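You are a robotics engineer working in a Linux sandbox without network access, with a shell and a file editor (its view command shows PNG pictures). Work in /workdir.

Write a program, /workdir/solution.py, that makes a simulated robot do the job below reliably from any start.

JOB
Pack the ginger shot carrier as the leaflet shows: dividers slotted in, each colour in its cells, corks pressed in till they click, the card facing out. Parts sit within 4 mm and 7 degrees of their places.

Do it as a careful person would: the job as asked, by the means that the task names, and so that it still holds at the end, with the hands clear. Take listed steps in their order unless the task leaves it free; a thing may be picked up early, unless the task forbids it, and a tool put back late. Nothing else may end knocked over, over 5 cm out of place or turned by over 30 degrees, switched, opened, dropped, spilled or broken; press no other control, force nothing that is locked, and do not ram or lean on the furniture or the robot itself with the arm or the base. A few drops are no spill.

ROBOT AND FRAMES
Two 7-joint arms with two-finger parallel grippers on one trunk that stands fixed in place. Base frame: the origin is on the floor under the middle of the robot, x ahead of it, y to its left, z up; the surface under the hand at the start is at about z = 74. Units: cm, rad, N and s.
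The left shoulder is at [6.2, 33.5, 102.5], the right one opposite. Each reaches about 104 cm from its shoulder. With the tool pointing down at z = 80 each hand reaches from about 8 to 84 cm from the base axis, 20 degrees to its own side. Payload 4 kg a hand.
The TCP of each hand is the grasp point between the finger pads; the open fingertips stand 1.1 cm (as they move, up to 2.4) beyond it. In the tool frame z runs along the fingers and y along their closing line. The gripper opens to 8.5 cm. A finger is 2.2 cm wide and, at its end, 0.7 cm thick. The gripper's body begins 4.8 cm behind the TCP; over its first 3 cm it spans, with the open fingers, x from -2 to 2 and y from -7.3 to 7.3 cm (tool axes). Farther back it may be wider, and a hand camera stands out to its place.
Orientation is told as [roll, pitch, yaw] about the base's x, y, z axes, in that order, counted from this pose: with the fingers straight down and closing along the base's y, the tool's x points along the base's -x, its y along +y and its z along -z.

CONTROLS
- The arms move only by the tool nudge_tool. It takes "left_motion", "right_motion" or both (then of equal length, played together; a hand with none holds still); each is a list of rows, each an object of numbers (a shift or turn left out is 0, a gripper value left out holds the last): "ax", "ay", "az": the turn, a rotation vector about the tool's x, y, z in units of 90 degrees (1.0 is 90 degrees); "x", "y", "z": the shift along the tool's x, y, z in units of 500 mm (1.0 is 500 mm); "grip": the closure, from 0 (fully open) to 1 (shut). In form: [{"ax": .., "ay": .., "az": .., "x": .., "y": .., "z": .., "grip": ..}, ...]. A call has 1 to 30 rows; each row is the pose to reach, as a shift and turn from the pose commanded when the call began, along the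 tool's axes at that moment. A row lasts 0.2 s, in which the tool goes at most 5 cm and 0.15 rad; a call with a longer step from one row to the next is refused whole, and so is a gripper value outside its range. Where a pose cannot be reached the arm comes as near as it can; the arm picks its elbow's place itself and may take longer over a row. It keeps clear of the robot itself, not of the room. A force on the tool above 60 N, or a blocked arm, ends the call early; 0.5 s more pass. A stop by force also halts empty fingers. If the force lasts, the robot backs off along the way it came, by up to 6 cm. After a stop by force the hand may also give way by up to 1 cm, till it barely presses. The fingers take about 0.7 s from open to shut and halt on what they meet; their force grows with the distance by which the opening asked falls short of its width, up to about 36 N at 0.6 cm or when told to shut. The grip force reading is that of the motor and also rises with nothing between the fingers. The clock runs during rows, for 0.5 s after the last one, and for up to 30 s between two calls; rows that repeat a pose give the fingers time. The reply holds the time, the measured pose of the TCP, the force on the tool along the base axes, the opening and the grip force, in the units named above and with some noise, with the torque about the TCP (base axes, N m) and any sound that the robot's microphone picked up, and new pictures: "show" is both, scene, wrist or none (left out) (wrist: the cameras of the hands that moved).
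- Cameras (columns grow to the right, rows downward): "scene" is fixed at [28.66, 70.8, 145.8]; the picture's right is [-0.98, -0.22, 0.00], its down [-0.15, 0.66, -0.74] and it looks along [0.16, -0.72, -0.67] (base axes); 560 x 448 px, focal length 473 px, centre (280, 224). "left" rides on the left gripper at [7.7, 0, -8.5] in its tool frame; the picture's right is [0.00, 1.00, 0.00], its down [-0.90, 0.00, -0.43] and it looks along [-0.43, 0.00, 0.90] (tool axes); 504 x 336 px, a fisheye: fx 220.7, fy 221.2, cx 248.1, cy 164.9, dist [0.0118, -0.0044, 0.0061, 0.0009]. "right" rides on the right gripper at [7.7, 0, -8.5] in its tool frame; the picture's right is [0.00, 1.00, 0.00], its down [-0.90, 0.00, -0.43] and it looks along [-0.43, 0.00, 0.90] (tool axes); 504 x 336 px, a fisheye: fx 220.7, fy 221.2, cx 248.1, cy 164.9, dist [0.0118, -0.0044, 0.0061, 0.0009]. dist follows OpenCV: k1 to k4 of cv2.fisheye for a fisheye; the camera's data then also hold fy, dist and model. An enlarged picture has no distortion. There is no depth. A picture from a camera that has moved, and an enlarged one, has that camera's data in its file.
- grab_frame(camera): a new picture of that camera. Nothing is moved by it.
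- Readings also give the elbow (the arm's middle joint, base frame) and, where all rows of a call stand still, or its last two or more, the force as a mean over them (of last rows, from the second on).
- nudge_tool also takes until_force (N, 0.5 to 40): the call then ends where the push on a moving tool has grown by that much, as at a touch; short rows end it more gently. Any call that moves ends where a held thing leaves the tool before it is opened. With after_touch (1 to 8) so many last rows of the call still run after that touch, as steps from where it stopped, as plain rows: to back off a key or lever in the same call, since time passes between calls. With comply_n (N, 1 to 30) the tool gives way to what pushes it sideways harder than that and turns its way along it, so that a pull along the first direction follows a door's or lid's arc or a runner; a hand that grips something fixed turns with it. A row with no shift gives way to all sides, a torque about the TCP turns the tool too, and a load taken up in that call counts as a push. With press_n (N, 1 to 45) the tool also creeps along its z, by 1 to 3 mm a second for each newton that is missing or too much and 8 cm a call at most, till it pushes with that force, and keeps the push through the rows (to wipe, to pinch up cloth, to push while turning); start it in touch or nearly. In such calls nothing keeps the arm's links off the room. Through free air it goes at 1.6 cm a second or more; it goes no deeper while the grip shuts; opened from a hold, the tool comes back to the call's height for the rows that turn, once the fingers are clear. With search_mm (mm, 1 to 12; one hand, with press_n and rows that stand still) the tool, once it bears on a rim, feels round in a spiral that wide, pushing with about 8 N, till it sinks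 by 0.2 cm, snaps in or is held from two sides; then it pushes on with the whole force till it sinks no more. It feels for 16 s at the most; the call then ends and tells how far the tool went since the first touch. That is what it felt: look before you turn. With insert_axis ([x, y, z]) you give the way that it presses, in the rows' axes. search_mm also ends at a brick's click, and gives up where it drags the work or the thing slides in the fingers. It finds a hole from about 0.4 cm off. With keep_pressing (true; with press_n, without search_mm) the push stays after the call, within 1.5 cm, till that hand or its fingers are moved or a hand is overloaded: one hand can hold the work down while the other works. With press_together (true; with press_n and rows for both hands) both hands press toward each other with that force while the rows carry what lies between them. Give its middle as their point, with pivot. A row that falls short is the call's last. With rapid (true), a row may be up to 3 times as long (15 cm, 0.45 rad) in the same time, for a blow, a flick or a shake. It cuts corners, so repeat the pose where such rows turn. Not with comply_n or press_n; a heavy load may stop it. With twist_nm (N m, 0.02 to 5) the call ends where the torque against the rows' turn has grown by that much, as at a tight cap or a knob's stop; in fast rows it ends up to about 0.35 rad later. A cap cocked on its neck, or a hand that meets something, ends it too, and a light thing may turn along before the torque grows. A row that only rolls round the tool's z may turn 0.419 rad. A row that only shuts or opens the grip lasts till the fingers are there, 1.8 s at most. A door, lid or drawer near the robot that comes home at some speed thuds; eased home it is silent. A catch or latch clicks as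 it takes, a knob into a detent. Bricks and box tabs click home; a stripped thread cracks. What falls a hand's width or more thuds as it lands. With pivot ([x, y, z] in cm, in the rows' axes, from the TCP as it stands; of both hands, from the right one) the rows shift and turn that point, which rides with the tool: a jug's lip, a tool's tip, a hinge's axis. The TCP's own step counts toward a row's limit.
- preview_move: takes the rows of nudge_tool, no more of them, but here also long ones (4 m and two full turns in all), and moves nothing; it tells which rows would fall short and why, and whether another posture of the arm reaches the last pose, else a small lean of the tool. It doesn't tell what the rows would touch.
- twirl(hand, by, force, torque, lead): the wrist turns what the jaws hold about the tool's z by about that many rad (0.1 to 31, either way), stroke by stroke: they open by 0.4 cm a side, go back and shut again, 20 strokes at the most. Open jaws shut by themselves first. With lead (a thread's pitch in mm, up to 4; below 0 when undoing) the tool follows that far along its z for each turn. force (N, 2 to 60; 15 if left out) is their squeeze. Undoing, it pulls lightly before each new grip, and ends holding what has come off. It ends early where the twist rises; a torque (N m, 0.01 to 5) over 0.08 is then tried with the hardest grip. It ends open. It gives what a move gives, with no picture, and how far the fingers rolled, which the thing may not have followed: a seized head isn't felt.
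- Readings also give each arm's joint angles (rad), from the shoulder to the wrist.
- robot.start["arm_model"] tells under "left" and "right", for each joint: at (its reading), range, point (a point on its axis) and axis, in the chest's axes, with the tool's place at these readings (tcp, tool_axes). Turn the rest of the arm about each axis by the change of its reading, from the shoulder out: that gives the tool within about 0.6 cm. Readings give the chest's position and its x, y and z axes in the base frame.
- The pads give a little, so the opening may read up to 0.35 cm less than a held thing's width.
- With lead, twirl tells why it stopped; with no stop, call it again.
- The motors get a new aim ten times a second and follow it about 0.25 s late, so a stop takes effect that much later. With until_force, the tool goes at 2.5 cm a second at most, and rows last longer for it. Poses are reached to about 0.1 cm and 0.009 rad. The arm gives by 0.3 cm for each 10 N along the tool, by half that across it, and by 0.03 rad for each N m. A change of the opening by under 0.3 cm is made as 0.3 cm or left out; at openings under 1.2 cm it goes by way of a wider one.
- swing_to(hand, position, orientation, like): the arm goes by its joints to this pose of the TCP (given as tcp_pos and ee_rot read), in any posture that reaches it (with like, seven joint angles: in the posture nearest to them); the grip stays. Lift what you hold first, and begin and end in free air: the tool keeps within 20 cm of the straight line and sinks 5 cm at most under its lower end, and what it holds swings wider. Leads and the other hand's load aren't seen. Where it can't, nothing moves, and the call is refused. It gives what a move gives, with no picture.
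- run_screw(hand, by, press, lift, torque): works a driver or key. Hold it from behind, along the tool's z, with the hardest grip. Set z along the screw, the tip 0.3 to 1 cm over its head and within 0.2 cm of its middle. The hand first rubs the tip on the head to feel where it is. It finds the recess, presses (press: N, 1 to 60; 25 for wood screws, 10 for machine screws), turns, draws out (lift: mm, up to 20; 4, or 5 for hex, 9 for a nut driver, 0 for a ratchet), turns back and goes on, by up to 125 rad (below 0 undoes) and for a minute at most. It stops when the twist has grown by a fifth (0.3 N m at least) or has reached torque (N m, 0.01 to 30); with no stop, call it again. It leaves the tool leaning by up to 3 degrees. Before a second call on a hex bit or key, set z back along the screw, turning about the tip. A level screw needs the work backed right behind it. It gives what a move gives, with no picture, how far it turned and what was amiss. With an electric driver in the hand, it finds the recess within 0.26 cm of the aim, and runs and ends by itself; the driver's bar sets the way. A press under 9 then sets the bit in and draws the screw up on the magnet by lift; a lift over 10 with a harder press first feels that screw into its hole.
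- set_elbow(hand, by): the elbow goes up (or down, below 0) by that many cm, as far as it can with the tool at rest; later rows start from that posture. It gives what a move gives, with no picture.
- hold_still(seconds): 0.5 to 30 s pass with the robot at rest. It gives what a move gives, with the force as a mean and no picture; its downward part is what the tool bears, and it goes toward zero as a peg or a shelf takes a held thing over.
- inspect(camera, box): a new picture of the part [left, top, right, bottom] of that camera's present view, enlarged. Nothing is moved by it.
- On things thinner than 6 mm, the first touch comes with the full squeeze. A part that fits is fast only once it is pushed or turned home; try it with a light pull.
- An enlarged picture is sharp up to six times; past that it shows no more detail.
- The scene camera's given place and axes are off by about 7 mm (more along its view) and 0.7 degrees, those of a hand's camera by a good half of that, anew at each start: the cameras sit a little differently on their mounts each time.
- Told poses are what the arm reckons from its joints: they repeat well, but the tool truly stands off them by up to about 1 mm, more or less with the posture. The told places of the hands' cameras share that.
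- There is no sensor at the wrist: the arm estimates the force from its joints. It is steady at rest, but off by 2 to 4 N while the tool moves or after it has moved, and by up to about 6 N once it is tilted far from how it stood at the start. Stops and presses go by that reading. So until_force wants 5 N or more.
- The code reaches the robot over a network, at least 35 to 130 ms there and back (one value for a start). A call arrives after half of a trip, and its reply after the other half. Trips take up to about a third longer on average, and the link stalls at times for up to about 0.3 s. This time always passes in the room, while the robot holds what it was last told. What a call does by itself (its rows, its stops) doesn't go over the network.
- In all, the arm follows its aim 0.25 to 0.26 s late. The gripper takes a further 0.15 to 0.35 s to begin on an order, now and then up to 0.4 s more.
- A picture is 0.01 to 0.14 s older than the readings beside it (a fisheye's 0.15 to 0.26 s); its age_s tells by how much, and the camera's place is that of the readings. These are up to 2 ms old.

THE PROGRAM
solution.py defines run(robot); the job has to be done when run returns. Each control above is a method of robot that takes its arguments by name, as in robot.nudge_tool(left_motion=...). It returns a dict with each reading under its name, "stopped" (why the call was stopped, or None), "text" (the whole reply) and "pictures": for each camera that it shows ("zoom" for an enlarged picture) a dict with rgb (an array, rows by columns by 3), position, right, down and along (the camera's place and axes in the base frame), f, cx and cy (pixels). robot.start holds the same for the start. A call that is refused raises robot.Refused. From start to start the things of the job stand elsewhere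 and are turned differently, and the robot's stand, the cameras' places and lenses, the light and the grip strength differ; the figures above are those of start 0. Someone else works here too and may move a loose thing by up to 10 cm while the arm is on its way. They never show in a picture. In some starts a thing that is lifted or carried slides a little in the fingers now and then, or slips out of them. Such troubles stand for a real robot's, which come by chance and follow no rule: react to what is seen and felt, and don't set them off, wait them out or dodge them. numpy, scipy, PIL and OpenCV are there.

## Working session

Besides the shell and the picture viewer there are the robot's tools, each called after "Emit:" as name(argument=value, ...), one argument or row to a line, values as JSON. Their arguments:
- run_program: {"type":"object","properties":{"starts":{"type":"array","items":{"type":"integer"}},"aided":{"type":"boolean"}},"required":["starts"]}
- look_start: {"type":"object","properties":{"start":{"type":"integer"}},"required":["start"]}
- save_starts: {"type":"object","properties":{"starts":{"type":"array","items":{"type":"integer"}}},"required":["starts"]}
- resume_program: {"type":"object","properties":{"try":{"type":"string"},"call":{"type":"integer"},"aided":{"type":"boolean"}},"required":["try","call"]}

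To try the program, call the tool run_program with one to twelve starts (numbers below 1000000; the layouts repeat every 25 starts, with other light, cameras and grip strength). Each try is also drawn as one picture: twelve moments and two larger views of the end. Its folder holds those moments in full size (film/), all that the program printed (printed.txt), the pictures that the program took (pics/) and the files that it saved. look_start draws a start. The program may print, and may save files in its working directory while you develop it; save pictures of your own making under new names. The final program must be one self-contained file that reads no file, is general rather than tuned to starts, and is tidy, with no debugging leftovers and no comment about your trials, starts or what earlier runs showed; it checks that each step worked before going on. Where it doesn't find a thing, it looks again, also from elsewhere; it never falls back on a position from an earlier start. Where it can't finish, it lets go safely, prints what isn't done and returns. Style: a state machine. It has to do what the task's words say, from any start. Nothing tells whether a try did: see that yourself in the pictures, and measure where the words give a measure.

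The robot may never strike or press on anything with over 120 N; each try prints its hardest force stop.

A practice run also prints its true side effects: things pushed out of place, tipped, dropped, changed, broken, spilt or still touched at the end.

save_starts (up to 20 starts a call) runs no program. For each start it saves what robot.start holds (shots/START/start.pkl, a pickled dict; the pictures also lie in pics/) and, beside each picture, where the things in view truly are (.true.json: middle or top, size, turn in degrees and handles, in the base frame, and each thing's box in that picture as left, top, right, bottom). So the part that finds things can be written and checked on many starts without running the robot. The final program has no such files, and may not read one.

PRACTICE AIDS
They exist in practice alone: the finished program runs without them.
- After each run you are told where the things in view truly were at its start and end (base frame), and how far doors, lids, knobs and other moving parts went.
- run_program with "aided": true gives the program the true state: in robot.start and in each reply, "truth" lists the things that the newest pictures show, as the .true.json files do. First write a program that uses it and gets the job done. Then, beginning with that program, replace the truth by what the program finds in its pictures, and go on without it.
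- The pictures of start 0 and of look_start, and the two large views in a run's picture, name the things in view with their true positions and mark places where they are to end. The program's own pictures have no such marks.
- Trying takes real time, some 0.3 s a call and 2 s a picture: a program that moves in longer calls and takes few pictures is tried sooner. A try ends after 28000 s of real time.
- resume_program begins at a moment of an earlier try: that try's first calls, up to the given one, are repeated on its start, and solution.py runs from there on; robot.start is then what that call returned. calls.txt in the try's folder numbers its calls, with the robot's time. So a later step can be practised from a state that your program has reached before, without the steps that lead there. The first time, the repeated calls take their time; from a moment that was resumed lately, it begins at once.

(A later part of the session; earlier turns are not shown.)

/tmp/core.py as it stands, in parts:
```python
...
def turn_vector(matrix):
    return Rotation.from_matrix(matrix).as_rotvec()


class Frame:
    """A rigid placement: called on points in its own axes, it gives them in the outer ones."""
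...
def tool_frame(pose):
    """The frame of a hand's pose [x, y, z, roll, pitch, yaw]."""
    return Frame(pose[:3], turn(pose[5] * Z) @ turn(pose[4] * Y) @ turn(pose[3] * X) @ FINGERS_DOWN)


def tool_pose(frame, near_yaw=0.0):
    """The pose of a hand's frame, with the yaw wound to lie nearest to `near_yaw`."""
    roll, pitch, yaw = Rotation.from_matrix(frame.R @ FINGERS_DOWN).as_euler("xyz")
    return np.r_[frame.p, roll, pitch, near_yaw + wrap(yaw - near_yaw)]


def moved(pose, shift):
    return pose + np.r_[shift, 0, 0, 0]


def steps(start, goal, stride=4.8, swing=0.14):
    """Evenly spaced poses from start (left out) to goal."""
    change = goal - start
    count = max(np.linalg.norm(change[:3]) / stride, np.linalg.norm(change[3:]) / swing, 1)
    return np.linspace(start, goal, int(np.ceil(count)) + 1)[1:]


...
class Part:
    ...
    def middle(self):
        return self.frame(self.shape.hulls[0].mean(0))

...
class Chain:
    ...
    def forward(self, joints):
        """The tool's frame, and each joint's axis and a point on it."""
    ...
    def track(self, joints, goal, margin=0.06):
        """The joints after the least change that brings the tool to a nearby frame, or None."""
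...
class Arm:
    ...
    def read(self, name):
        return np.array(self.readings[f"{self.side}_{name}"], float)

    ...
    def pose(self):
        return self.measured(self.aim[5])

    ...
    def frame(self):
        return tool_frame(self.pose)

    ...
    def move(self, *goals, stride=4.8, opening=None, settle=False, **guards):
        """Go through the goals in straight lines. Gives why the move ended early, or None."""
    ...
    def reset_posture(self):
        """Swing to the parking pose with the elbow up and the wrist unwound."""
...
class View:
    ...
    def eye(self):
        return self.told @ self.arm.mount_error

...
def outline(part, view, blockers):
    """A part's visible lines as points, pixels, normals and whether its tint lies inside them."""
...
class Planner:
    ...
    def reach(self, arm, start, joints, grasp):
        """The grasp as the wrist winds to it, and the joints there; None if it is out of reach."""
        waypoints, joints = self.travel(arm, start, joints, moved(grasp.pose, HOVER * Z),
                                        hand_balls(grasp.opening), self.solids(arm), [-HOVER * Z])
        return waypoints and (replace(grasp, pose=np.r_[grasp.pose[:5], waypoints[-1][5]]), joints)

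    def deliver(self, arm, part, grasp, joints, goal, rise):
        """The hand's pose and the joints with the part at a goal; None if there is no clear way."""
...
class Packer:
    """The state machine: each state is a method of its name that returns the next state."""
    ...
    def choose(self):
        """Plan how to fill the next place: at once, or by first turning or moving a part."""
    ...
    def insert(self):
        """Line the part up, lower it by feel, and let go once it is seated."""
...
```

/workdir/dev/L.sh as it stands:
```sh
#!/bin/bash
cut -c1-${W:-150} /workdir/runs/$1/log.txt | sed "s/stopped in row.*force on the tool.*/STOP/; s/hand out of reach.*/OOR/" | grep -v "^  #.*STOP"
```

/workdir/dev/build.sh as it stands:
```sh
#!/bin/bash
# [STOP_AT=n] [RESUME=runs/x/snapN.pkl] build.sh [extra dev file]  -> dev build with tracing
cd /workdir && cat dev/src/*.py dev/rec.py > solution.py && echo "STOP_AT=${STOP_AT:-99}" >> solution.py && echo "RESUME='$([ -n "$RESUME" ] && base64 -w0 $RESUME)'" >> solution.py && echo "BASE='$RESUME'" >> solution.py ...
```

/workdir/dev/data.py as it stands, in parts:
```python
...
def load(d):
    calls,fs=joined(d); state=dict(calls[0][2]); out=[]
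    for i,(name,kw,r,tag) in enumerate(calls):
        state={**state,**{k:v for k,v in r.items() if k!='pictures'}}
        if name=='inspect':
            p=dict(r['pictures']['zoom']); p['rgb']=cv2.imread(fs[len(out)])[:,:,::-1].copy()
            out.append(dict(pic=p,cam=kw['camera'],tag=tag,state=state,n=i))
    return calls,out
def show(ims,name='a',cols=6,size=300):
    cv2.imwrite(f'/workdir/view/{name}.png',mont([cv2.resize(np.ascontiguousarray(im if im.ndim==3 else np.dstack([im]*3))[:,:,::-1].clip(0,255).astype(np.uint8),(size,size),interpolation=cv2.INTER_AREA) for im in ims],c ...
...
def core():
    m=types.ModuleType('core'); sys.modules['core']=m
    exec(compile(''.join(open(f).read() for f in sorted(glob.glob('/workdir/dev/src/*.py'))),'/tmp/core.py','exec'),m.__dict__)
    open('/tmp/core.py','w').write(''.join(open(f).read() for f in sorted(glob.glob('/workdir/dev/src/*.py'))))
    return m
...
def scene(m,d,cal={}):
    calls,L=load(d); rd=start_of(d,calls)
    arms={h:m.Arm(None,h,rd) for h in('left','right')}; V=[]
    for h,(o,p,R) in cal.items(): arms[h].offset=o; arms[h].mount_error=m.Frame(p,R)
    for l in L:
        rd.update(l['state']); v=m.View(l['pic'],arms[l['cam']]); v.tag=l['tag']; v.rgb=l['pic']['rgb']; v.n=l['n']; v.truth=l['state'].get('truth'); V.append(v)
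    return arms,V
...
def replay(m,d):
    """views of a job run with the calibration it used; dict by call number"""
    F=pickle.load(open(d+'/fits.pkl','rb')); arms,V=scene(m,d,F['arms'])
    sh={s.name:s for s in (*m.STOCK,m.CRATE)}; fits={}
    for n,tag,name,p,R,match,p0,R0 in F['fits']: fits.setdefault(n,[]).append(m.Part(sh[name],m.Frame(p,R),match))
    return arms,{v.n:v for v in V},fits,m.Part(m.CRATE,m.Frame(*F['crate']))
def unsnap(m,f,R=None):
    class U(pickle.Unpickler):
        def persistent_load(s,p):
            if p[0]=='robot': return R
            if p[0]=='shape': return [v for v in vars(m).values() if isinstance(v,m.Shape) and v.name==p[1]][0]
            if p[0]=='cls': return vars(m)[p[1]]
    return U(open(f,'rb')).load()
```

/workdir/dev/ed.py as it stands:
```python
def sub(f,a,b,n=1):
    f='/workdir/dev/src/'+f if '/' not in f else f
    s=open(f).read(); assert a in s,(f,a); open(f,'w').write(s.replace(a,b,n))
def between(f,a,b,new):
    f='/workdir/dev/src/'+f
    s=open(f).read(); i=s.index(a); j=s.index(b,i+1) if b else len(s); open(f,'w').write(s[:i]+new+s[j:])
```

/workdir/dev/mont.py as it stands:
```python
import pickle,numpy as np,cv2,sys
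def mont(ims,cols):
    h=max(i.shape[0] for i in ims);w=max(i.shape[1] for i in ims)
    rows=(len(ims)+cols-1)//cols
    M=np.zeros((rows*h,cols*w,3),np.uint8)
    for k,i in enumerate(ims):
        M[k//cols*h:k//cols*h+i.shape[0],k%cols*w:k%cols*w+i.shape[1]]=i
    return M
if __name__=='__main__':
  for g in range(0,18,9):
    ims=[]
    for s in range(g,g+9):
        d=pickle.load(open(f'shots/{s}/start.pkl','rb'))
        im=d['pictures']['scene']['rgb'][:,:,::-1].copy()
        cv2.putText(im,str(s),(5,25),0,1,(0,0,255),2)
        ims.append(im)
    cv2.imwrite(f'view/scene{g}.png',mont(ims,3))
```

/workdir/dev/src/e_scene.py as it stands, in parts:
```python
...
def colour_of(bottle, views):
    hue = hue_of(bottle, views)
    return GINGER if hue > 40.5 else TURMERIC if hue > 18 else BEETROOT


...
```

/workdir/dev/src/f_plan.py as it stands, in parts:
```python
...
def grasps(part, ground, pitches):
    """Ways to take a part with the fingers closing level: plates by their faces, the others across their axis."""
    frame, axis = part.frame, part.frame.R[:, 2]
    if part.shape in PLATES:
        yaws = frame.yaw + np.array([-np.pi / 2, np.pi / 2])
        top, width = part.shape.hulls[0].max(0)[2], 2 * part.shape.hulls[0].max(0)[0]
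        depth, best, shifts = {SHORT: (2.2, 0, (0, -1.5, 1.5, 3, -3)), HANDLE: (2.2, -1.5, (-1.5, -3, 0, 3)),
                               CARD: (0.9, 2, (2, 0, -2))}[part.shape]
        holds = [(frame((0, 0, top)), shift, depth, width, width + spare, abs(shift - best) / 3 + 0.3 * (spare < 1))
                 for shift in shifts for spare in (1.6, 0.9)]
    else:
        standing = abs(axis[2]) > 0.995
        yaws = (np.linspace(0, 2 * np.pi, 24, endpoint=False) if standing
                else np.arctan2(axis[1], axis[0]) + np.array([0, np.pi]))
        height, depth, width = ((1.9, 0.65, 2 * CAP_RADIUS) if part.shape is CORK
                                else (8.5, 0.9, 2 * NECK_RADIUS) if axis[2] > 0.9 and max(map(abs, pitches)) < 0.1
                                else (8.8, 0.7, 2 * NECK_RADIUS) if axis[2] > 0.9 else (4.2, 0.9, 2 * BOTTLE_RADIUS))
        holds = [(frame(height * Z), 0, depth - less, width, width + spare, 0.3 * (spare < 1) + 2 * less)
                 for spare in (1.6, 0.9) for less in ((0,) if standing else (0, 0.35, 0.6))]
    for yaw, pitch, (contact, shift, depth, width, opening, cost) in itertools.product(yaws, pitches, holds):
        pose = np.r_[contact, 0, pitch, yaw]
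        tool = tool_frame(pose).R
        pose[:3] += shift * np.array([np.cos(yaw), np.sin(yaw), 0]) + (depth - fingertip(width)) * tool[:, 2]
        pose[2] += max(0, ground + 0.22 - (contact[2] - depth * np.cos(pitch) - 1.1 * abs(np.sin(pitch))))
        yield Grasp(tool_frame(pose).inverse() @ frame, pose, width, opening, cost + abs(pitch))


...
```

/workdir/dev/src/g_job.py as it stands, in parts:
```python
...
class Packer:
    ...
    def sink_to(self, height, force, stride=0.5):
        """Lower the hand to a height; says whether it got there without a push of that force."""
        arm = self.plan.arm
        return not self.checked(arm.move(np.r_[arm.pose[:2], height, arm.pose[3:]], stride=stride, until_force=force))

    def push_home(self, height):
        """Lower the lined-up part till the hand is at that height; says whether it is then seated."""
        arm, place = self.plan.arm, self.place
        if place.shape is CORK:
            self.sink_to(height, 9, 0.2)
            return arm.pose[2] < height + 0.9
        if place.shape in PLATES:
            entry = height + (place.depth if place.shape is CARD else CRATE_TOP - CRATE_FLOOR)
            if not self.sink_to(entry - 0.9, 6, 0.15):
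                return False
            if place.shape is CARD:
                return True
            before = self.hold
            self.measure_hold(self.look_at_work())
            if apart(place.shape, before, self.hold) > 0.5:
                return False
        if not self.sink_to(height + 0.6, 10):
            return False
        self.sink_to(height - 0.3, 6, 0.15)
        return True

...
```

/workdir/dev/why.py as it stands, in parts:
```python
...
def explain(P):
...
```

```bash
cd /workdir/dev && W=215 ./L.sh 021_start5 | sed -n '/\[13\] /,$p' | grep -v "study->\|search->" | head -44; echo; W=215 ./L.sh 021_start9 | sed -n '/\[8\] /,/\[9\]/p' | grep -v "study->\|search->"| head -44
```

```text
== choose->GRASP #406 t642 cpu1.6 [13] right cork[ 61.55 -50.13  75.37] T180.0 m0.85 grasp[ 60.32 -50.13  76.68   0.    -0.79   0.  ] o4.4 packs=False goal[ 50.86 -38.95  76.44] T1.57 yaw-5.76
   fit#408 cork[ 61.61 -50.11  75.37] T180.0 m0.82 |err[ 0.01 -0.01  0.07] T180 d[ 0.06  0.02 -0.  ] rot[ 0.   -0.   -1.38]
   fit#410 cork[ 61.58 -50.14  75.37] T180.0 m0.83 |err[-0.02 -0.04  0.07] T180 d[-0.02 -0.02  0.  ] rot[-0.   -0.    0.44]
   grip#412 0.00 -> 2.75 f32.3
== grasp->CARRY #412 t654 cpu0.1 
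== carry->PUT_BACK #412 t654 cpu0.1 
   grip#419 3.68 -> 3.71 f0.1
== put_back->SEARCH #420 t666 cpu0.0 
== choose->GRASP #435 t687 cpu1.4 [13] right cork[ 61.51 -50.23  75.42] T180.0 m0.84 grasp[ 60.27 -50.23  76.68   0.    -0.79  -0.  ] o4.4 packs=False goal[ 50.86 -38.95  76.44] T1.57 yaw-5.76
   fit#438 cork[ 61.45 -50.22  75.42] T180.0 m0.81 |err[-0.05 -0.02  0.12] T180 d[-0.06  0.01 -0.  ] rot[-0.    0.   -2.16]
   fit#440 cork[ 61.5  -50.21  75.42] T180.0 m0.77 |err[-0.   -0.01  0.12] T180 d[ 0.05  0.01 -0.  ] rot[-0.   -0.    1.28]
   grip#442 0.00 -> 2.75 f32.7
== grasp->CARRY #442 t701 cpu0.1 
== carry->PUT_BACK #442 t701 cpu0.1 
   grip#449 3.68 -> 3.71 f0.0
== put_back->SEARCH #450 t713 cpu0.0 
== choose->GRASP #465 t733 cpu1.7 [13] right cork[ 61.49 -50.25  75.41] T180.0 m0.81 grasp[ 60.26 -50.25  76.68   0.    -0.79  -0.  ] o4.4 packs=False goal[ 50.09 -41.8   76.44] T1.57 yaw-1.05
   fit#468 cork[ 62.12 -49.91  75.41] T180.0 m0.10 |err[-4.48  0.29  0.11] T180 d[ 0.62  0.35 -0.  ] rot[ 0.    0.   -0.05]
== grasp->SEARCH #469 t742 cpu0.1 
== choose->GRASP #484 t763 cpu1.7 [13] right cork[ 66.61 -50.21  75.4 ] T180.0 m0.86 grasp[ 65.37 -50.21  76.68   0.    -0.79  -0.  ] o4.4 packs=False goal[ 50.09 -38.18  76.44] T1.57 yaw-5.24
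   fit#487 cork[ 66.59 -50.17  75.39] T180.0 m0.81 |err[-0.01  0.03  0.09] T180 d[-0.02  0.04 -0.  ] rot[ 0.   -0.   -2.05]
   fit#489 cork[ 66.51 -50.18  75.38] T180.0 m0.71 |err[-0.09  0.02  0.08] T180 d[-0.08 -0.01 -0.01] rot[0.   0.   1.67]
   grip#491 0.00 -> 2.72 f33.3
== grasp->CARRY #491 t777 cpu0.1 
== carry->SET_DOWN #494 t791 cpu0.1 
   fit#495 cork[ 49.38 -39.29  78.19] T89.9 m0.84 |err[-0.02 -0.09 -0.01] T89 d[-0.01 -0.01 -0.26] rot[ 0.1  -0.06  0.1 ]
   move#497 e[-0.03 -0.02  0.07  0.7   0.01  0.8 ] F[ 1.8 -1.7 -0.4] M[ 0.24  0.45 -0.3 ] o2.72 STOP
   grip#498 3.68 -> 3.71 f0.1
   fit#500 cork[ 49.2  -39.25  76.44] T90.0 m0.83 |err[-0.   -0.05  0.04] T90 d[-0.22  0.05  0.  ] rot[ 0.   -0.    2.22]
== set_down->CHOOSE #500 t797 cpu0.1 
== choose->GRASP #500 t797 cpu0.7 [13] right cork[ 49.2  -39.25  76.44] T90.0 m0.86 grasp[ 48.33 -40.86  77.68   0.    -0.79  -5.21] o4.4 packs=False goal[ 49.05 -39.99  75.05] T0.00 yaw-5.21
   fit#503 cork[ 49.28 -39.09  76.44] T90.0 m0.75 |err[0.08 0.11 0.04] T90 d[0.08 0.16 0.  ] rot[ 0.   -0.   -0.18]
   fit#505 cork[ 49.27 -39.01  76.45] T90.0 m0.68 |err[0.07 0.19 0.05] T90 d[0.01 0.06 0.01] rot[0.   0.   3.79]
   grip#507 0.00 -> 2.79 f32.9
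== grasp->CARRY #507 t809 cpu0.1 
== carry->SET_DOWN #509 t815 cpu0.0 
   fit#510 cork[ 49.01 -40.05  78.5 ] T0.3 m0.86 |err[ 0.01 -0.05  0.  ] T2 d[-0.    0.01  0.13] rot[-0.05 -0.03 -0.  ]
   move#512 e[-0.01  0.03  0.13 -0.   -0.    0.31] F[ 1.6 -2.2  1.5] M[ 0.46  0.39 -0.43] o2.79 None
   grip#513 3.68 -> 3.64 f0.0
   fit#515 cork[ 49.02 -39.93  76.37] T2.0 m0.81 |err[ 0.02 -0.03  0.07] T0 d[ 0.    0.05 -0.  ] rot[-0.   -0.    0.33]
== set_down->CHOOSE #515 t821 cpu0.1 
== choose->GRASP #515 t821 cpu0.1 [13] right cork[ 49.02 -39.93  76.37] T2.0 m0.86 grasp[ 49.04 -39.94  78.71   0.     0.    -5.24] o4.4 packs=True goal[50.61 -9.08 83.6 ] T0.03 yaw-3.14
   fit#518 cork[ 49.01 -39.92  76.37] T2.0 m0.69 |err[ 0.01 -0.02  0.07] T0 d[-0.02  0.   -0.  ] rot[-0.   -0.01  0.78]
   fit#520 cork[ 49.01 -39.93  76.37] T2.0 m0.76 |err[ 0.01 -0.03  0.07] T0 d[ 0.   -0.01 -0.  ] rot[-0.01 -0.    1.57]

== choose->GRASP #262 t369 cpu0.7 [8] right beet[ 66.29 -44.67  76.01] T90.5 m0.36 grasp[ 66.29 -44.27  77.4    0.    -0.    -1.55] o5.4 packs=False goal[ 49.05 -13.58  77.01] T1.57 yaw-1.55
   fit#266 beet[ 66.3  -44.7   76.01] T90.5 m0.35 |err[0.1  1.7  0.11] T90 d[ 0.01 -0.02  0.  ] rot[-0.   -0.   -0.31]
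   fit#268 beet[ 66.32 -44.66  76.  ] T90.5 m0.34 |err[0.12 1.74 0.1 ] T90 d[ 0.01  0.04 -0.  ] rot[0.  0.  0.6]
== grasp->SEARCH #269 t384 cpu0.1 
== choose->GRASP #284 t406 cpu0.7 [8] right beet[ 66.3  -44.66  75.94] T90.2 m0.38 grasp[ 66.3  -44.26  77.33   0.    -0.    -1.55] o5.4 packs=False goal[ 49.05 -13.58  77.01] T1.57 yaw-1.55
   fit#286 beet[ 66.32 -44.68  75.94] T90.2 m0.38 |err[0.12 1.72 0.04] T90 d[ 0.02 -0.02  0.  ] rot[-0.   -0.   -0.35]
   fit#288 beet[ 66.31 -44.76  75.94] T90.2 m0.39 |err[0.11 1.64 0.04] T90 d[-0.01 -0.08 -0.  ] rot[ 0.   -0.    0.04]
   grip#290 0.00 -> 3.72 f34.2
== grasp->CARRY #290 t417 cpu0.1 
== carry->SET_DOWN #292 t422 cpu0.0 
   fit#293 beet[ 49.16 -18.21  79.05] T91.1 m0.27 |err[0.06 1.59 0.15] T90 d[0.03 0.01 0.04] rot[1.44 0.02 0.04]
   move#295 e[ 0.01 -0.04  0.11 -0.2   0.28 -0.5 ] F[-0.1 -0.5  1.6] M[ 0.1  -0.07  0.04] o3.72 None
   grip#296 4.70 -> 4.73 f0.1
   fit#298 beet[ 49.21 -18.12  77.01] T90.0 m0.31 |err[0.11 1.78 0.11] T90 d[ 0.06  0.06 -0.  ] rot[-0.   0.   0.4]
== set_down->SEARCH #298 t428 cpu0.1 
== choose->GRASP #313 t448 cpu0.3 [8] right beet[ 49.22 -19.86  76.89] T89.6 m0.52 grasp[ 49.24 -20.44  77.87   0.     0.78  -1.54] o5.4 packs=False goal[ 49.11 -16.97  75.11] T0.00 yaw-0.50
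   fit#315 beet[ 49.26 -19.82  76.89] T89.6 m0.52 |err[ 0.16  0.08 -0.01] T90 d[0.05 0.04 0.  ] rot[ 0.    0.   -0.19]
   fit#317 beet[ 49.22 -19.83  76.89] T89.6 m0.45 |err[ 0.12  0.07 -0.01] T90 d[-0.03 -0.01  0.  ] rot[ 0.   -0.   -1.68]
   grip#319 0.00 -> 3.72 f33.0
== grasp->CARRY #319 t461 cpu0.1 
== carry->SET_DOWN #321 t468 cpu0.0 
   fit#322 beet[ 49.1  -16.97  81.6 ] T0.5 m0.37 |err[ 0.2  -0.17 -0.  ] T1 d[-0.01  0.03 -0.08] rot[0.13 0.28 0.  ]
   move#324 e[-0.03  0.04  0.04 -0.4  -0.01  0.4 ] F[ 3.3 -0.3 -0.6] M[-0.15  0.21  0.06] o3.72 None
   grip#325 4.70 -> 4.75 f0.1
   fit#327 beet[ 48.77 -16.77  79.74] T1.0 m0.45 |err[-0.13  0.03  0.14] T0 d[-0.33  0.22 -0.  ] rot[-0.02  0.01  1.38]
== set_down->SEARCH #327 t473 cpu0.1 
== choose->GRASP #334 t481 cpu0.1 [8] right beet[ 48.96 -16.81  79.67] T0.0 m0.50 grasp[ 48.96 -16.81  85.08   0.     0.    -0.52] o4.1 packs=True goal[45.54 -4.04 75.66] T0.00 yaw-0.00
   fit#336 beet[ 48.96 -16.78  79.67] T0.0 m0.68 |err[0.06 0.02 0.07] T0 d[-0.    0.03  0.  ] rot[0.01 0.02 0.56]
   fit#338 beet[ 48.96 -16.81  79.67] T0.0 m0.64 |err[ 0.06 -0.01  0.07] T0 d[ 0.   -0.03  0.  ] rot[-0.01  0.01  2.13]
   grip#340 0.00 -> 2.47 f33.5
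== grasp->CARRY #340 t489 cpu0.1 
== carry->INSERT #342 t494 cpu0.0 
   fit#343 beet[45.43 -4.06 87.71] T0.1 m0.75 |err[0.03 0.04 0.11] T0 d[-0.05  0.    0.07] rot[-0.05 -0.15 -0.  ]
   fit#343 crat[48.07  1.02 77.86] T0.0 m0.76 d[-0.02 -0.04 -0.  ] rot[ 0.   -0.    0.31]
   fit#345 beet[45.5  -4.04 86.96] T0.1 m0.72 |err[-0.    0.06  0.16] T0 d[-0.05  0.    0.08] rot[-0.06 -0.14 -0.  ]
   fit#345 crat[48.07  1.04 77.86] T0.0 m0.74 d[-0.    0.02 -0.  ] rot[ 0.   -0.   -0.11]
   move#346 e[-0.02 -0.01 -0.02  0.    0.    0.  ] F[ 0.1  0.4 -0.4] M[-0.04 -0.06  0.02] o2.45 None
   move#347 e[-0.04  0.    0.41  0.   -0.2   0.  ] F[ 0.4 -0.5  0. ] M[ 0.02 -0.09 -0.01] o2.45 STOP
   grip#348 3.40 -> 3.41 f0.2
== insert->CHECK #349 t503 cpu0.2 
   fit#350 beet[45.45 -4.06 80.35] T0.5 m0.79 |err[0.05 0.04 0.15] T0 d[-0.02 -0.02  0.09] rot[-0.17  0.77  0.05]
== check->CHOOSE #350 t503 cpu0.0 
== choose->GRASP #350 t503 cpu0.1 [9] right cork[ 56.99 -25.56  76.38] T0.0 m0.87 grasp[ 56.99 -25.56  78.71   0.     0.     0.  ] o4.4 packs=True goal[50.61  6.15 83.66] T0.00 yaw-3.14
```

```bash
cd /workdir && cat > dev/whysnap.py <<'E'
"""whysnap.py snap : count why plans fail at a snapshot"""
import sys; sys.path.insert(0,'/workdir/dev')
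import why,mock
from data import *
m=mock.m
P=unsnap(m,sys.argv[1]); print([(p.shape.name[:2],p.middle.round(1).tolist(),round(p.frame.tilt,2),round(p.frame.yaw,2)) for p in P.scene.loose],P.scene.origin.p); why.explain(P)
E
python3 dev/whysnap.py runs/021_start6/snap240.pkl | sed 's/np.float64//g' | cut -c1-600; python3 - <<'E'
import sys; sys.path.insert(0,'/workdir/dev')
from data import *
m=core(); P=unsnap(m,'runs/021_start5/snap406.pkl'); P.choose(); p=P.plan; a=p.arm; pl=P.planner
g,q=pl.reach(a,a.aim,a.joints,p.grasp); print('pred',q, 'limits',a.chain.limits.T)
print(pl.deliver(a,p.part,g,q,p.goal,2.0))
C=pickle.load(open('runs/021_start5/calls.pkl','rb')); q2=np.array(C[412][2]['right_joint angles']); print('real',q2)
print(pl.deliver(a,p.part,g,q2,p.goal,2.0))
E
```

```text
[('ca', [57.5, 1.0, 77.5], (0.0), (0.0)), ('be', [36.8, 39.4, 78.3], (0.0), (0.0)), ('be', [26.6, -0.8, 78.4], (0.0), (0.0)), ('co', [50.3, -32.5, 76.9], (0.0), (-0.0)), ('co', [36.7, -18.9, 77.1], (0.0), (0.0)), ('co', [34.0, -24.6, 77.0], (0.0), (0.0)), ('co', [31.9, -14.3, 77.1], (0.0), (0.0)), ('tu', [40.2, -44.7, 75.8], (1.57), (-1.63)), ('co', [37.0, -44.7, 74.4], (3.14), (0.0)), ('co', [69.5, -30.4, 75.5], (1.04), (-2.23))] [42.967  1.03  74.881]
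2 setting_down:l:co[ 37. -45.] FAIL
2 setting_down:l:co[ 37. -45.] turning_grasps FAIL
3 setting_down:l:tu[ 40. -45.] FAIL
3 setting_down:l:tu[ 40. -45.] turning_grasps FAIL
2 setting_down:r:co[ 37. -45.] FAIL
6 setting_down:r:co[ 37. -45.] reach FAIL
18 setting_down:r:co[ 37. -45.] reach follow FAIL
16 setting_down:r:co[ 37. -45.] reach follow lim3+
2 setting_down:r:co[ 37. -45.] reach follow lim3+6+
18 setting_down:r:co[ 37. -45.] reach route ok
2 setting_down:r:co[ 37. -45.] turning_grasps ok
3 setting_down:r:tu[ 40. -45.] FAIL
1 setting_down:r:tu[ 40. -45.] ok
1 setting_down:r:tu[ 40. -45.] can_turn ok
1 setting_down:r:tu[ 40. -45.] can_turn reach ok
1 setting_down:r:tu[ 40. -45.] can_turn reach follow ok
1 setting_down:r:tu[ 40. -45.] can_turn reach route ok
1 setting_down:r:tu[ 40. -45.] can_turn turning_grasps ok
1 setting_down:r:tu[ 40. -45.] deliver ok
1 setting_down:r:tu[ 40. -45.] deliver follow ok
1 setting_down:r:tu[ 40. -45.] deliver route ok
1 setting_down:r:tu[ 40. -45.] reach ok
1 setting_down:r:tu[ 40. -45.] reach follow ok
1 setting_down:r:tu[ 40. -45.] reach route ok
3 setting_down:r:tu[ 40. -45.] turning_grasps FAIL
1 setting_down:r:tu[ 40. -45.] turning_grasps ok
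pred [-0.244  0.893  0.343  2.139  0.732 -0.825  2.73 ] limits [[-3.054 -2.199 -3.054  0.035 -3.054 -2.042 -3.054]
 [ 3.054  2.199  3.054  2.531  3.054  2.042  3.054]]
(array([ 50.865, -38.944,  81.672,   0.   ,   0.781,  -5.76 ]), array([ 0.541,  1.464,  1.512,  1.071, -0.739,  1.929, -1.958]))
real [-0.3    0.883  0.258  2.138  0.689 -0.782  2.81 ]
None
```

```bash
cd /workdir/dev && W=150 ./L.sh 019_start22 | sed -n '/\[0\] /,/\[1\]/p' | head -44; python3 - <<'E'
from ed import *
sub('f_plan.py',"""        holds = [(frame(height * Z), 0, depth - less, width, width + spare, 0.3 * (spare < 1) + 2 * less)
                 for spare in (1.6, 0.9) for less in ((0,) if standing else (0, 0.35, 0.6))]
""","""        variants = [(0, 0), (0.5, 0), (-0.5, 0)] if standing else [(0, 0), (0, 0.35), (0, 0.6)]
        holds = [(frame(height * Z), shift, depth - less, width, width + spare, 0.3 * (spare < 1) + 2 * (less + abs(shift)))
                 for spare in (1.6, 0.9) for shift, less in variants]
""")
E
cd ..; python3 dev/whysnap.py runs/021_start6/snap240.pkl | sed 's/np.float64//g' | cut -c1-100 | grep "co\["
```

```text
== choose->GRASP #77 t102 cpu0.1 [0] left shor[58.03 19.98 78.02] T0.0 m0.68 grasp[58.02 19.98 81.36  0.    0.    1.57] o2.1 packs=True goal[53.   -1.
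   fit#80 shor[58.   19.98 78.02] T0.0 m0.77 |err[ 0.   -0.02 -0.08] T0 d[-0.02 -0.   -0.  ] rot[ 0.02 -0.02 -0.17]
   fit#82 shor[58.01 20.01 78.02] T0.0 m0.68 |err[ 0.01  0.01 -0.08] T0 d[ 0.01  0.04 -0.  ] rot[-0.   -0.02 -0.17]
   grip#84 0.00 -> 0.48 f28.1
== grasp->CARRY #84 t116 cpu0.1 
== carry->INSERT #86 t121 cpu0.0 
   fit#87 shor[52.97 -1.46 84.38] T0.1 m0.70 |err[-0.03  0.04 -0.52] T0 d[-0.03  0.02 -0.38] rot[-0.11  0.18 -0.15]
   fit#87 shor[52.95 -1.46 84.25] T0.0 m0.72 |err[-0.05  0.04 -0.65] T0 d[-0.02  0.01 -0.13] rot[-0.08 -0.19 -0.1 ]
   fit#87 crat[53.03  1.   77.74] T0.0 m0.78 d[0.02 0.   0.01] rot[0.   0.   0.16]
   fit#100 shor[53.12 -1.57 84.02] T0.1 m0.72 |err[-0.08  0.03 -0.58] T0 d[-0.03  0.01 -0.1 ] rot[ 0.01 -0.03 -0.08]
   fit#100 crat[53.03  1.03 77.73] T0.0 m0.73 d[-0.    0.03  0.01] rot[0.   0.   0.05]
   fit#106 shor[53.06 -1.55 84.04] T0.1 m0.73 |err[-0.04  0.05 -0.56] T0 d[-0.02  0.01 -0.12] rot[-0.04 -0.23 -0.05]
   fit#106 crat[53.03  1.   77.72] T0.0 m0.77 d[ 0.   -0.02 -0.  ] rot[0.   0.   0.02]
   move#108 e[ 0.03 -0.01  0.35  0.    0.    0.  ] F[0.  1.2 0. ] M[-0.08  0.16  0.04] o0.48 STOP
   fit#110 shor[53.08 -1.43 84.78] T0.1 m0.71 |err[-0.02  0.07 -0.52] T0 d[-0.02  0.01 -0.06] rot[-0.02 -0.04 -0.11]
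   fit#110 crat[53.03  1.03 77.72] T0.0 m0.79 d[ 0.    0.02 -0.  ] rot[ 0.    0.   -0.12]
   fit#114 shor[53.02 -1.51 84.07] T0.1 m0.70 |err[-0.08 -0.01 -0.53] T0 d[-0.02  0.01 -0.11] rot[-0.07 -0.3  -0.08]
   fit#114 crat[53.03  1.01 77.74] T0.0 m0.75 d[-0.01 -0.01  0.01] rot[0.   0.   0.05]
   move#116 e[ 0.   -0.01 -0.03  0.    0.    0.  ] F[-0.6 -0.2  1.2] M[ 0.   -0.02 -0.02] o0.48 None
   fit#117 shor[53.   -1.51 82.73] T0.4 m0.75 |err[-0.1  -0.01 -0.57] T0 d[-0.04  0.01 -0.07] rot[0.   0.45 0.03]
   move#119 e[ 0.    0.   -0.04  0.    0.    0.  ] F[ 0.1 -0.4  3. ] M[0.09 0.12 0.01] o0.48 None
   move#120 e[ 0.    0.01 -0.03  0.    0.    0.  ] F[ 0.5 -0.5  0.4] M[ 0.25  0.15 -0.02] o0.48 None
   grip#121 1.40 -> 1.4 f0.1
== insert->CHECK #122 t160 cpu1.0 
   fit#124 shor[53.11 -1.57 78.7 ] T0.2 m0.61 |err[ 0.01 -0.07  0.  ] T0 d[ 0.12 -0.07  0.08] rot[0.28 0.22 0.05]
== check->CHOOSE #128 t168 cpu0.2 
== choose->GRASP #128 t168 cpu0.1 [1] left shor[58.04 34.01 78.02] T0.0 m0.71 grasp[58.04 34.01 81.36  0.    0.    1.57] o2.1 packs=True goal[53.02  3
1 setting_down:l:co[ 37. -45.] FAIL
2 setting_down:l:co[ 37. -45.] reach FAIL
4 setting_down:l:co[ 37. -45.] reach route FAIL
1 setting_down:l:co[ 37. -45.] turning_grasps ok
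1 setting_down:r:co[ 37. -45.] FAIL
1 setting_down:r:co[ 37. -45.] ok
1 setting_down:r:co[ 37. -45.] can_turn FAIL
1 setting_down:r:co[ 37. -45.] can_turn ok
3 setting_down:r:co[ 37. -45.] can_turn reach FAIL
1 setting_down:r:co[ 37. -45.] can_turn reach ok
8 setting_down:r:co[ 37. -45.] can_turn reach follow FAIL
8 setting_down:r:co[ 37. -45.] can_turn reach follow lim3+
1 setting_down:r:co[ 37. -45.] can_turn reach follow ok
9 setting_down:r:co[ 37. -45.] can_turn reach route ok
2 setting_down:r:co[ 37. -45.] can_turn turning_grasps ok
2 setting_down:r:co[ 37. -45.] deliver ok
2 setting_down:r:co[ 37. -45.] deliver follow ok
2 setting_down:r:co[ 37. -45.] deliver route ok
8 setting_down:r:co[ 37. -45.] reach FAIL
1 setting_down:r:co[ 37. -45.] reach ok
24 setting_down:r:co[ 37. -45.] reach follow FAIL
24 setting_down:r:co[ 37. -45.] reach follow lim3+
1 setting_down:r:co[ 37. -45.] reach follow ok
25 setting_down:r:co[ 37. -45.] reach route ok
2 setting_down:r:co[ 37. -45.] turning_grasps ok
```

```bash
cd /workdir && cat > /tmp/h.py <<'E'
import sys; sys.path.insert(0,'/workdir/dev')
from data import *
m=core(); F=pickle.load(open('runs/019_start22/fits.pkl','rb')); arms,V,fits,crate=replay(m,'runs/019_start22')
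f=[x for x in F['fits'] if x[0]==87][0]; p0=m.Part(m.SHORT,m.Frame(f[6],f[7])); p1=fits[87][1]
ims=[]
for n in (87,88):
    v=V[n]; im=cv2.resize(v.rgb,None,fx=2,fy=2,interpolation=cv2.INTER_CUBIC)
    for p,c in ((p0,(255,0,0)),(p1,(0,0,255))):
        for u in m.outline(p,v,[])[1]: cv2.circle(im,tuple(((u+.5)*2).astype(int)),1,c,-1)
    ims.append(im); print(v.size,v.focal,v.eye.p,p0.frame.p)
print({k:(v[1],m.turn_vector(v[2])) for k,v in F['arms'].items()})
show(ims,'a',2,900)
E
python3 /tmp/h.py
```

```text
[504 504] 1184.7 [60.626 -1.825 97.303] [53.008 -1.479 81.659]
[504 504] 262.4 [60.624 -1.825 97.303] [53.008 -1.479 81.659]
{'left': (array([ 0.402,  0.259, -0.67 ]), array([-0.002, -0.004,  0.01 ])), 'right': (array([0.206, 0.386, 0.208]), array([-0.001, -0.001,  0.002]))}
```

View /workdir/view/a.png

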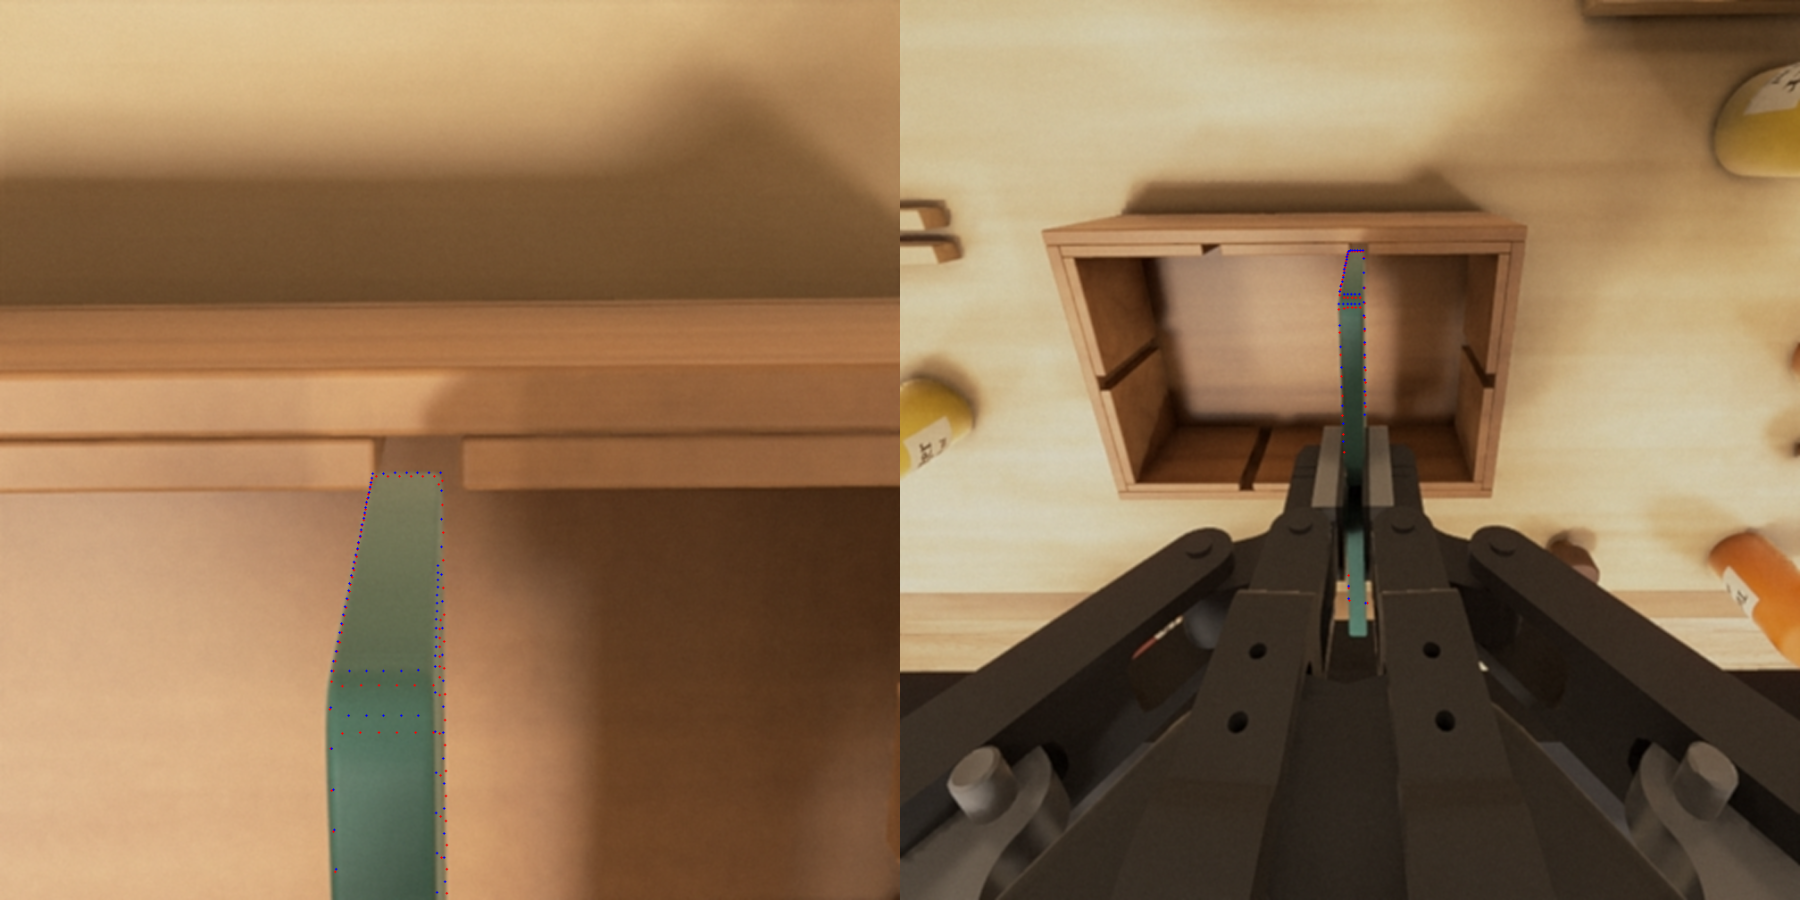

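```bash
cd /workdir/dev && python3 - <<'E'
from ed import *
sub('f_plan.py',"SHORT: (2.2, 0, (0, -1.5, 1.5, 3, -3))","SHORT: (2.2, 1.5, (1.5, 0, 3, -1.5, -3))")
sub('g_job.py',"self.sink_to(height - 0.3, 6, 0.15)","self.sink_to(height - 0.8, 6, 0.15)")
sub('e_scene.py',"hue > 40.5","hue > 39.5")
E
cat > /tmp/k.py <<'E'
import sys; sys.path.insert(0,'/workdir/dev')
from data import *
m=core(); P=unsnap(m,'/workdir/runs/021_start6/snap240.pkl')
for a in P.arms:
  s=a.mirror[1]
  for x in (36,42,48):
   for y in (-8,0,8):
    out=[]
    for yaw,roll in ((0,-s*np.pi/2),(np.pi*s,s*np.pi/2),(-np.pi*s,s*np.pi/2)):
     for pitch in (0,):
      q=a.chain.track(np.array(m.PARK_POSTURE),a.chain.forward(np.array(m.PARK_POSTURE))[0]); p0=m.tool_pose(a.chain.forward(q)[0],s*1.57)
      for p in list(m.steps(p0,np.array([55,30*s,100,0,0,yaw])))+list(m.steps(np.array([55,30*s,100,0,0,yaw]),np.array([x,y*s,100,roll,0,yaw]))):
        q=a.chain.track(q,m.tool_frame(p))
        if q is None: break
      out.append(None if q is None else (q.round(1).tolist(),a.chain.forward(q)[2][3].round().tolist()))
    print(a.side,x,y,out)
print(m.tool_frame(np.array([0,0,0,-np.pi/2,0,0])).R)
E
python3 /tmp/k.py
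```

```text
left 36 -8 [None, ([-0.0, 0.9, -0.5, 2.3, -1.9, 1.2, 1.7], [39.0, 35.0, 129.0]), None]
left 36 0 [None, ([-0.2, 0.9, -0.4, 2.3, -1.6, 1.3, 1.6], [37.0, 41.0, 130.0]), None]
left 36 8 [None, ([-0.4, 0.8, -0.3, 2.3, -1.3, 1.4, 1.5], [34.0, 46.0, 131.0]), None]
left 42 -8 [None, ([-0.1, 0.9, -0.5, 2.1, -1.7, 1.1, 1.5], [39.0, 37.0, 128.0]), None]
left 42 0 [None, ([-0.3, 0.9, -0.4, 2.1, -1.5, 1.2, 1.4], [37.0, 42.0, 129.0]), None]
left 42 8 [None, ([-0.4, 0.9, -0.3, 2.1, -1.3, 1.4, 1.4], [35.0, 46.0, 130.0]), None]
left 48 -8 [None, ([-0.1, 1.0, -0.5, 1.9, -1.6, 1.1, 1.3], [40.0, 38.0, 127.0]), None]
left 48 0 [None, ([-0.3, 0.9, -0.5, 1.9, -1.5, 1.2, 1.2], [38.0, 42.0, 128.0]), None]
left 48 8 [None, ([-0.4, 0.9, -0.4, 1.9, -1.3, 1.4, 1.2], [36.0, 46.0, 128.0]), None]
right 36 -8 [None, ([-0.0, 0.9, -0.5, 2.3, -1.9, 1.2, 1.7], [39.0, -35.0, 129.0]), None]
right 36 0 [None, ([-0.2, 0.9, -0.4, 2.3, -1.6, 1.3, 1.6], [37.0, -41.0, 130.0]), None]
right 36 8 [None, ([-0.4, 0.8, -0.3, 2.3, -1.3, 1.4, 1.5], [34.0, -46.0, 131.0]), None]
right 42 -8 [None, ([-0.1, 0.9, -0.5, 2.1, -1.7, 1.1, 1.5], [39.0, -37.0, 128.0]), None]
right 42 0 [None, ([-0.3, 0.9, -0.4, 2.1, -1.5, 1.2, 1.4], [37.0, -42.0, 129.0]), None]
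right 42 8 [None, ([-0.4, 0.9, -0.3, 2.1, -1.3, 1.4, 1.4], [35.0, -46.0, 130.0]), None]
right 48 -8 [None, ([-0.1, 1.0, -0.5, 1.9, -1.6, 1.1, 1.3], [40.0, -38.0, 127.0]), None]
right 48 0 [None, ([-0.3, 0.9, -0.5, 1.9, -1.5, 1.2, 1.2], [38.0, -42.0, 128.0]), None]
right 48 8 [None, ([-0.4, 0.9, -0.4, 1.9, -1.3, 1.4, 1.2], [36.0, -46.0, 128.0]), None]
[[-1.  0.  0.]
 [ 0.  0. -1.]
 [ 0. -1. -0.]]
```

```bash
cd /workdir/dev && cat > /tmp/exp.py <<'E'

def main(R):
    P=Packer(R); L,Q=P.arms
    for a in P.arms: a.move(moved(a.aim,max(108-a.aim[2],0)*Z))
    for a in (Q,L): a.reset_posture()
    print(L.move(np.array([48,20,104,0,0,np.pi]),np.array([48,1.6,100,np.pi/2,0,np.pi]),opening=6.2,settle=True),L.pose,L.joints)
    for yaw in (0,-np.pi):
      for sep in (9,7,6,5,4.5):
        g=np.array([48-sep,0,103.3,0,0,yaw])
        s=Q.move(moved(g,10*Z),opening=2.5,settle=True) or Q.move(g,settle=True,until_force=8,stride=1)
        print(yaw,sep,s,Q.pose-g,L.pose[:3],Q.read('wrist_force'))
        if sep in(7,5): R.grab_frame(camera='scene'); R.grab_frame(camera='right')
        Q.move(moved(g,10*Z))
E
./build.sh /tmp/exp.py
```

```text
1792 solution.py
```

Emit:
run_program(
  starts=[23],
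  aided=true,
)

```text
start 23: the program ran to its end; ended at 96 s after 44 calls; force stops 0; side effects: none; picture: runs/022_start23/film.png
truly, at the start (base frame, cm): short divider middle [53.0, 39.0, 78.1], turned -90.0 degrees; short divider middle [53.0, 25.0, 78.1], turned -90.0 degrees; handle divider middle [62.0, 32.0, 81.2], turned -90.0 degrees; ginger shot bottle middle [31.4, -30.8, 79.6], turned 162.0 degrees; ginger shot bottle middle [37.2, 29.5, 79.6], turned 21.0 degrees; turmeric shot bottle middle [38.1, -33.7, 79.6], turned -18.0 degrees; turmeric shot bottle middle [30.2, 11.9, 79.6], turned 88.0 degrees; beetroot shot bottle middle [36.6, 3.3, 79.6], turned 6.0 degrees; beetroot shot bottle middle [51.1, -33.2, 79.6], turned -42.0 degrees; label card middle [62.5, 6.0, 77.6], turned -90.0 degrees; cork stopper middle [37.9, -8.4, 76.3], turned -161.0 degrees; cork stopper middle [65.6, -26.7, 76.4], turned 134.0 degrees; cork stopper middle [47.6, -15.4, 76.3], turned -123.0 degrees; cork stopper middle [34.1, -23.6, 76.3], turned 99.0 degrees; cork stopper middle [54.3, -22.2, 76.3], turned 109.0 degrees; cork stopper middle [73.0, -34.0, 75.3], turned -91.0 degrees
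truly, at the end (base frame, cm): short divider middle [53.0, 39.0, 78.1], turned -90.0 degrees; short divider middle [53.0, 25.0, 78.1], turned -90.0 degrees; handle divider middle [62.0, 32.0, 81.2], turned -90.0 degrees; ginger shot bottle middle [31.4, -30.8, 79.6], turned 162.0 degrees; ginger shot bottle middle [37.2, 29.5, 79.6], turned 21.0 degrees; turmeric shot bottle middle [38.1, -33.7, 79.6], turned -18.0 degrees; turmeric shot bottle middle [30.2, 11.9, 79.6], turned 88.0 degrees; beetroot shot bottle middle [36.6, 3.3, 79.6], turned 6.0 degrees; beetroot shot bottle middle [51.1, -33.2, 79.6], turned -42.0 degrees; label card middle [62.5, 6.0, 77.6], turned -90.0 degrees; cork stopper middle [37.9, -8.4, 76.3], turned -161.0 degrees; cork stopper middle [65.6, -26.7, 76.4], turned 134.0 degrees; cork stopper middle [47.6, -15.4, 76.3], turned -123.0 degrees; cork stopper middle [34.1, -23.6, 76.3], turned 99.0 degrees; cork stopper middle [54.3, -22.2, 76.3], turned 109.0 degrees; cork stopper middle [73.0, -34.0, 75.3], turned -91.0 degrees
None [48.13  1.64 99.76  1.56  0.    3.15] [-0.33  0.95 -0.49  1.94 -1.42  1.2   1.23]
0 9 None [-0.09 -0.05 -0.03 -0.   -0.    0.  ] [48.08  1.64 99.76] [ 1.8 -1.3 -0.1]
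0 7 None [-0.05 -0.03  0.   -0.   -0.    0.  ] [48.08  1.63 99.76] [ 1.8 -0.6  1.7]
0 6 None [-0.05  0.02 -0.03 -0.   -0.    0.  ] [48.08  1.63 99.76] [ 3.2 -0.3  1.8]
0 5 None [-0.05 -0.02  0.02 -0.   -0.    0.  ] [48.08  1.63 99.76] [1.5 0.8 1.1]
0 4.5 None [-0.03  0.01 -0.03 -0.   -0.    0.  ] [48.08  1.63 99.76] [1.  1.3 1.6]
-3.141592653589793 9 None [-0.04 -0.   -0.04  0.   -0.    0.01] [48.08  1.63 99.76] [1.4 0.2 2. ]
-3.141592653589793 7 None [-0.05  0.05 -0.05  0.   -0.    0.01] [48.08  1.64 99.76] [2.7 0.4 2.6]
-3.141592653589793 6 None [-0.04 -0.01  0.01  0.   -0.   -0.  ] [48.08  1.64 99.76] [ 0.1 -0.2  1.2]
-3.141592653589793 5 None [-0.05 -0.01 -0.04  0.   -0.   -0.  ] [48.08  1.64 99.76] [2.8 2.  2.1]
-3.141592653589793 4.5 None [-0.03 -0.01 -0.03  0.   -0.   -0.  ] [48.08  1.63 99.76] [1.4 2.  3.3]
```

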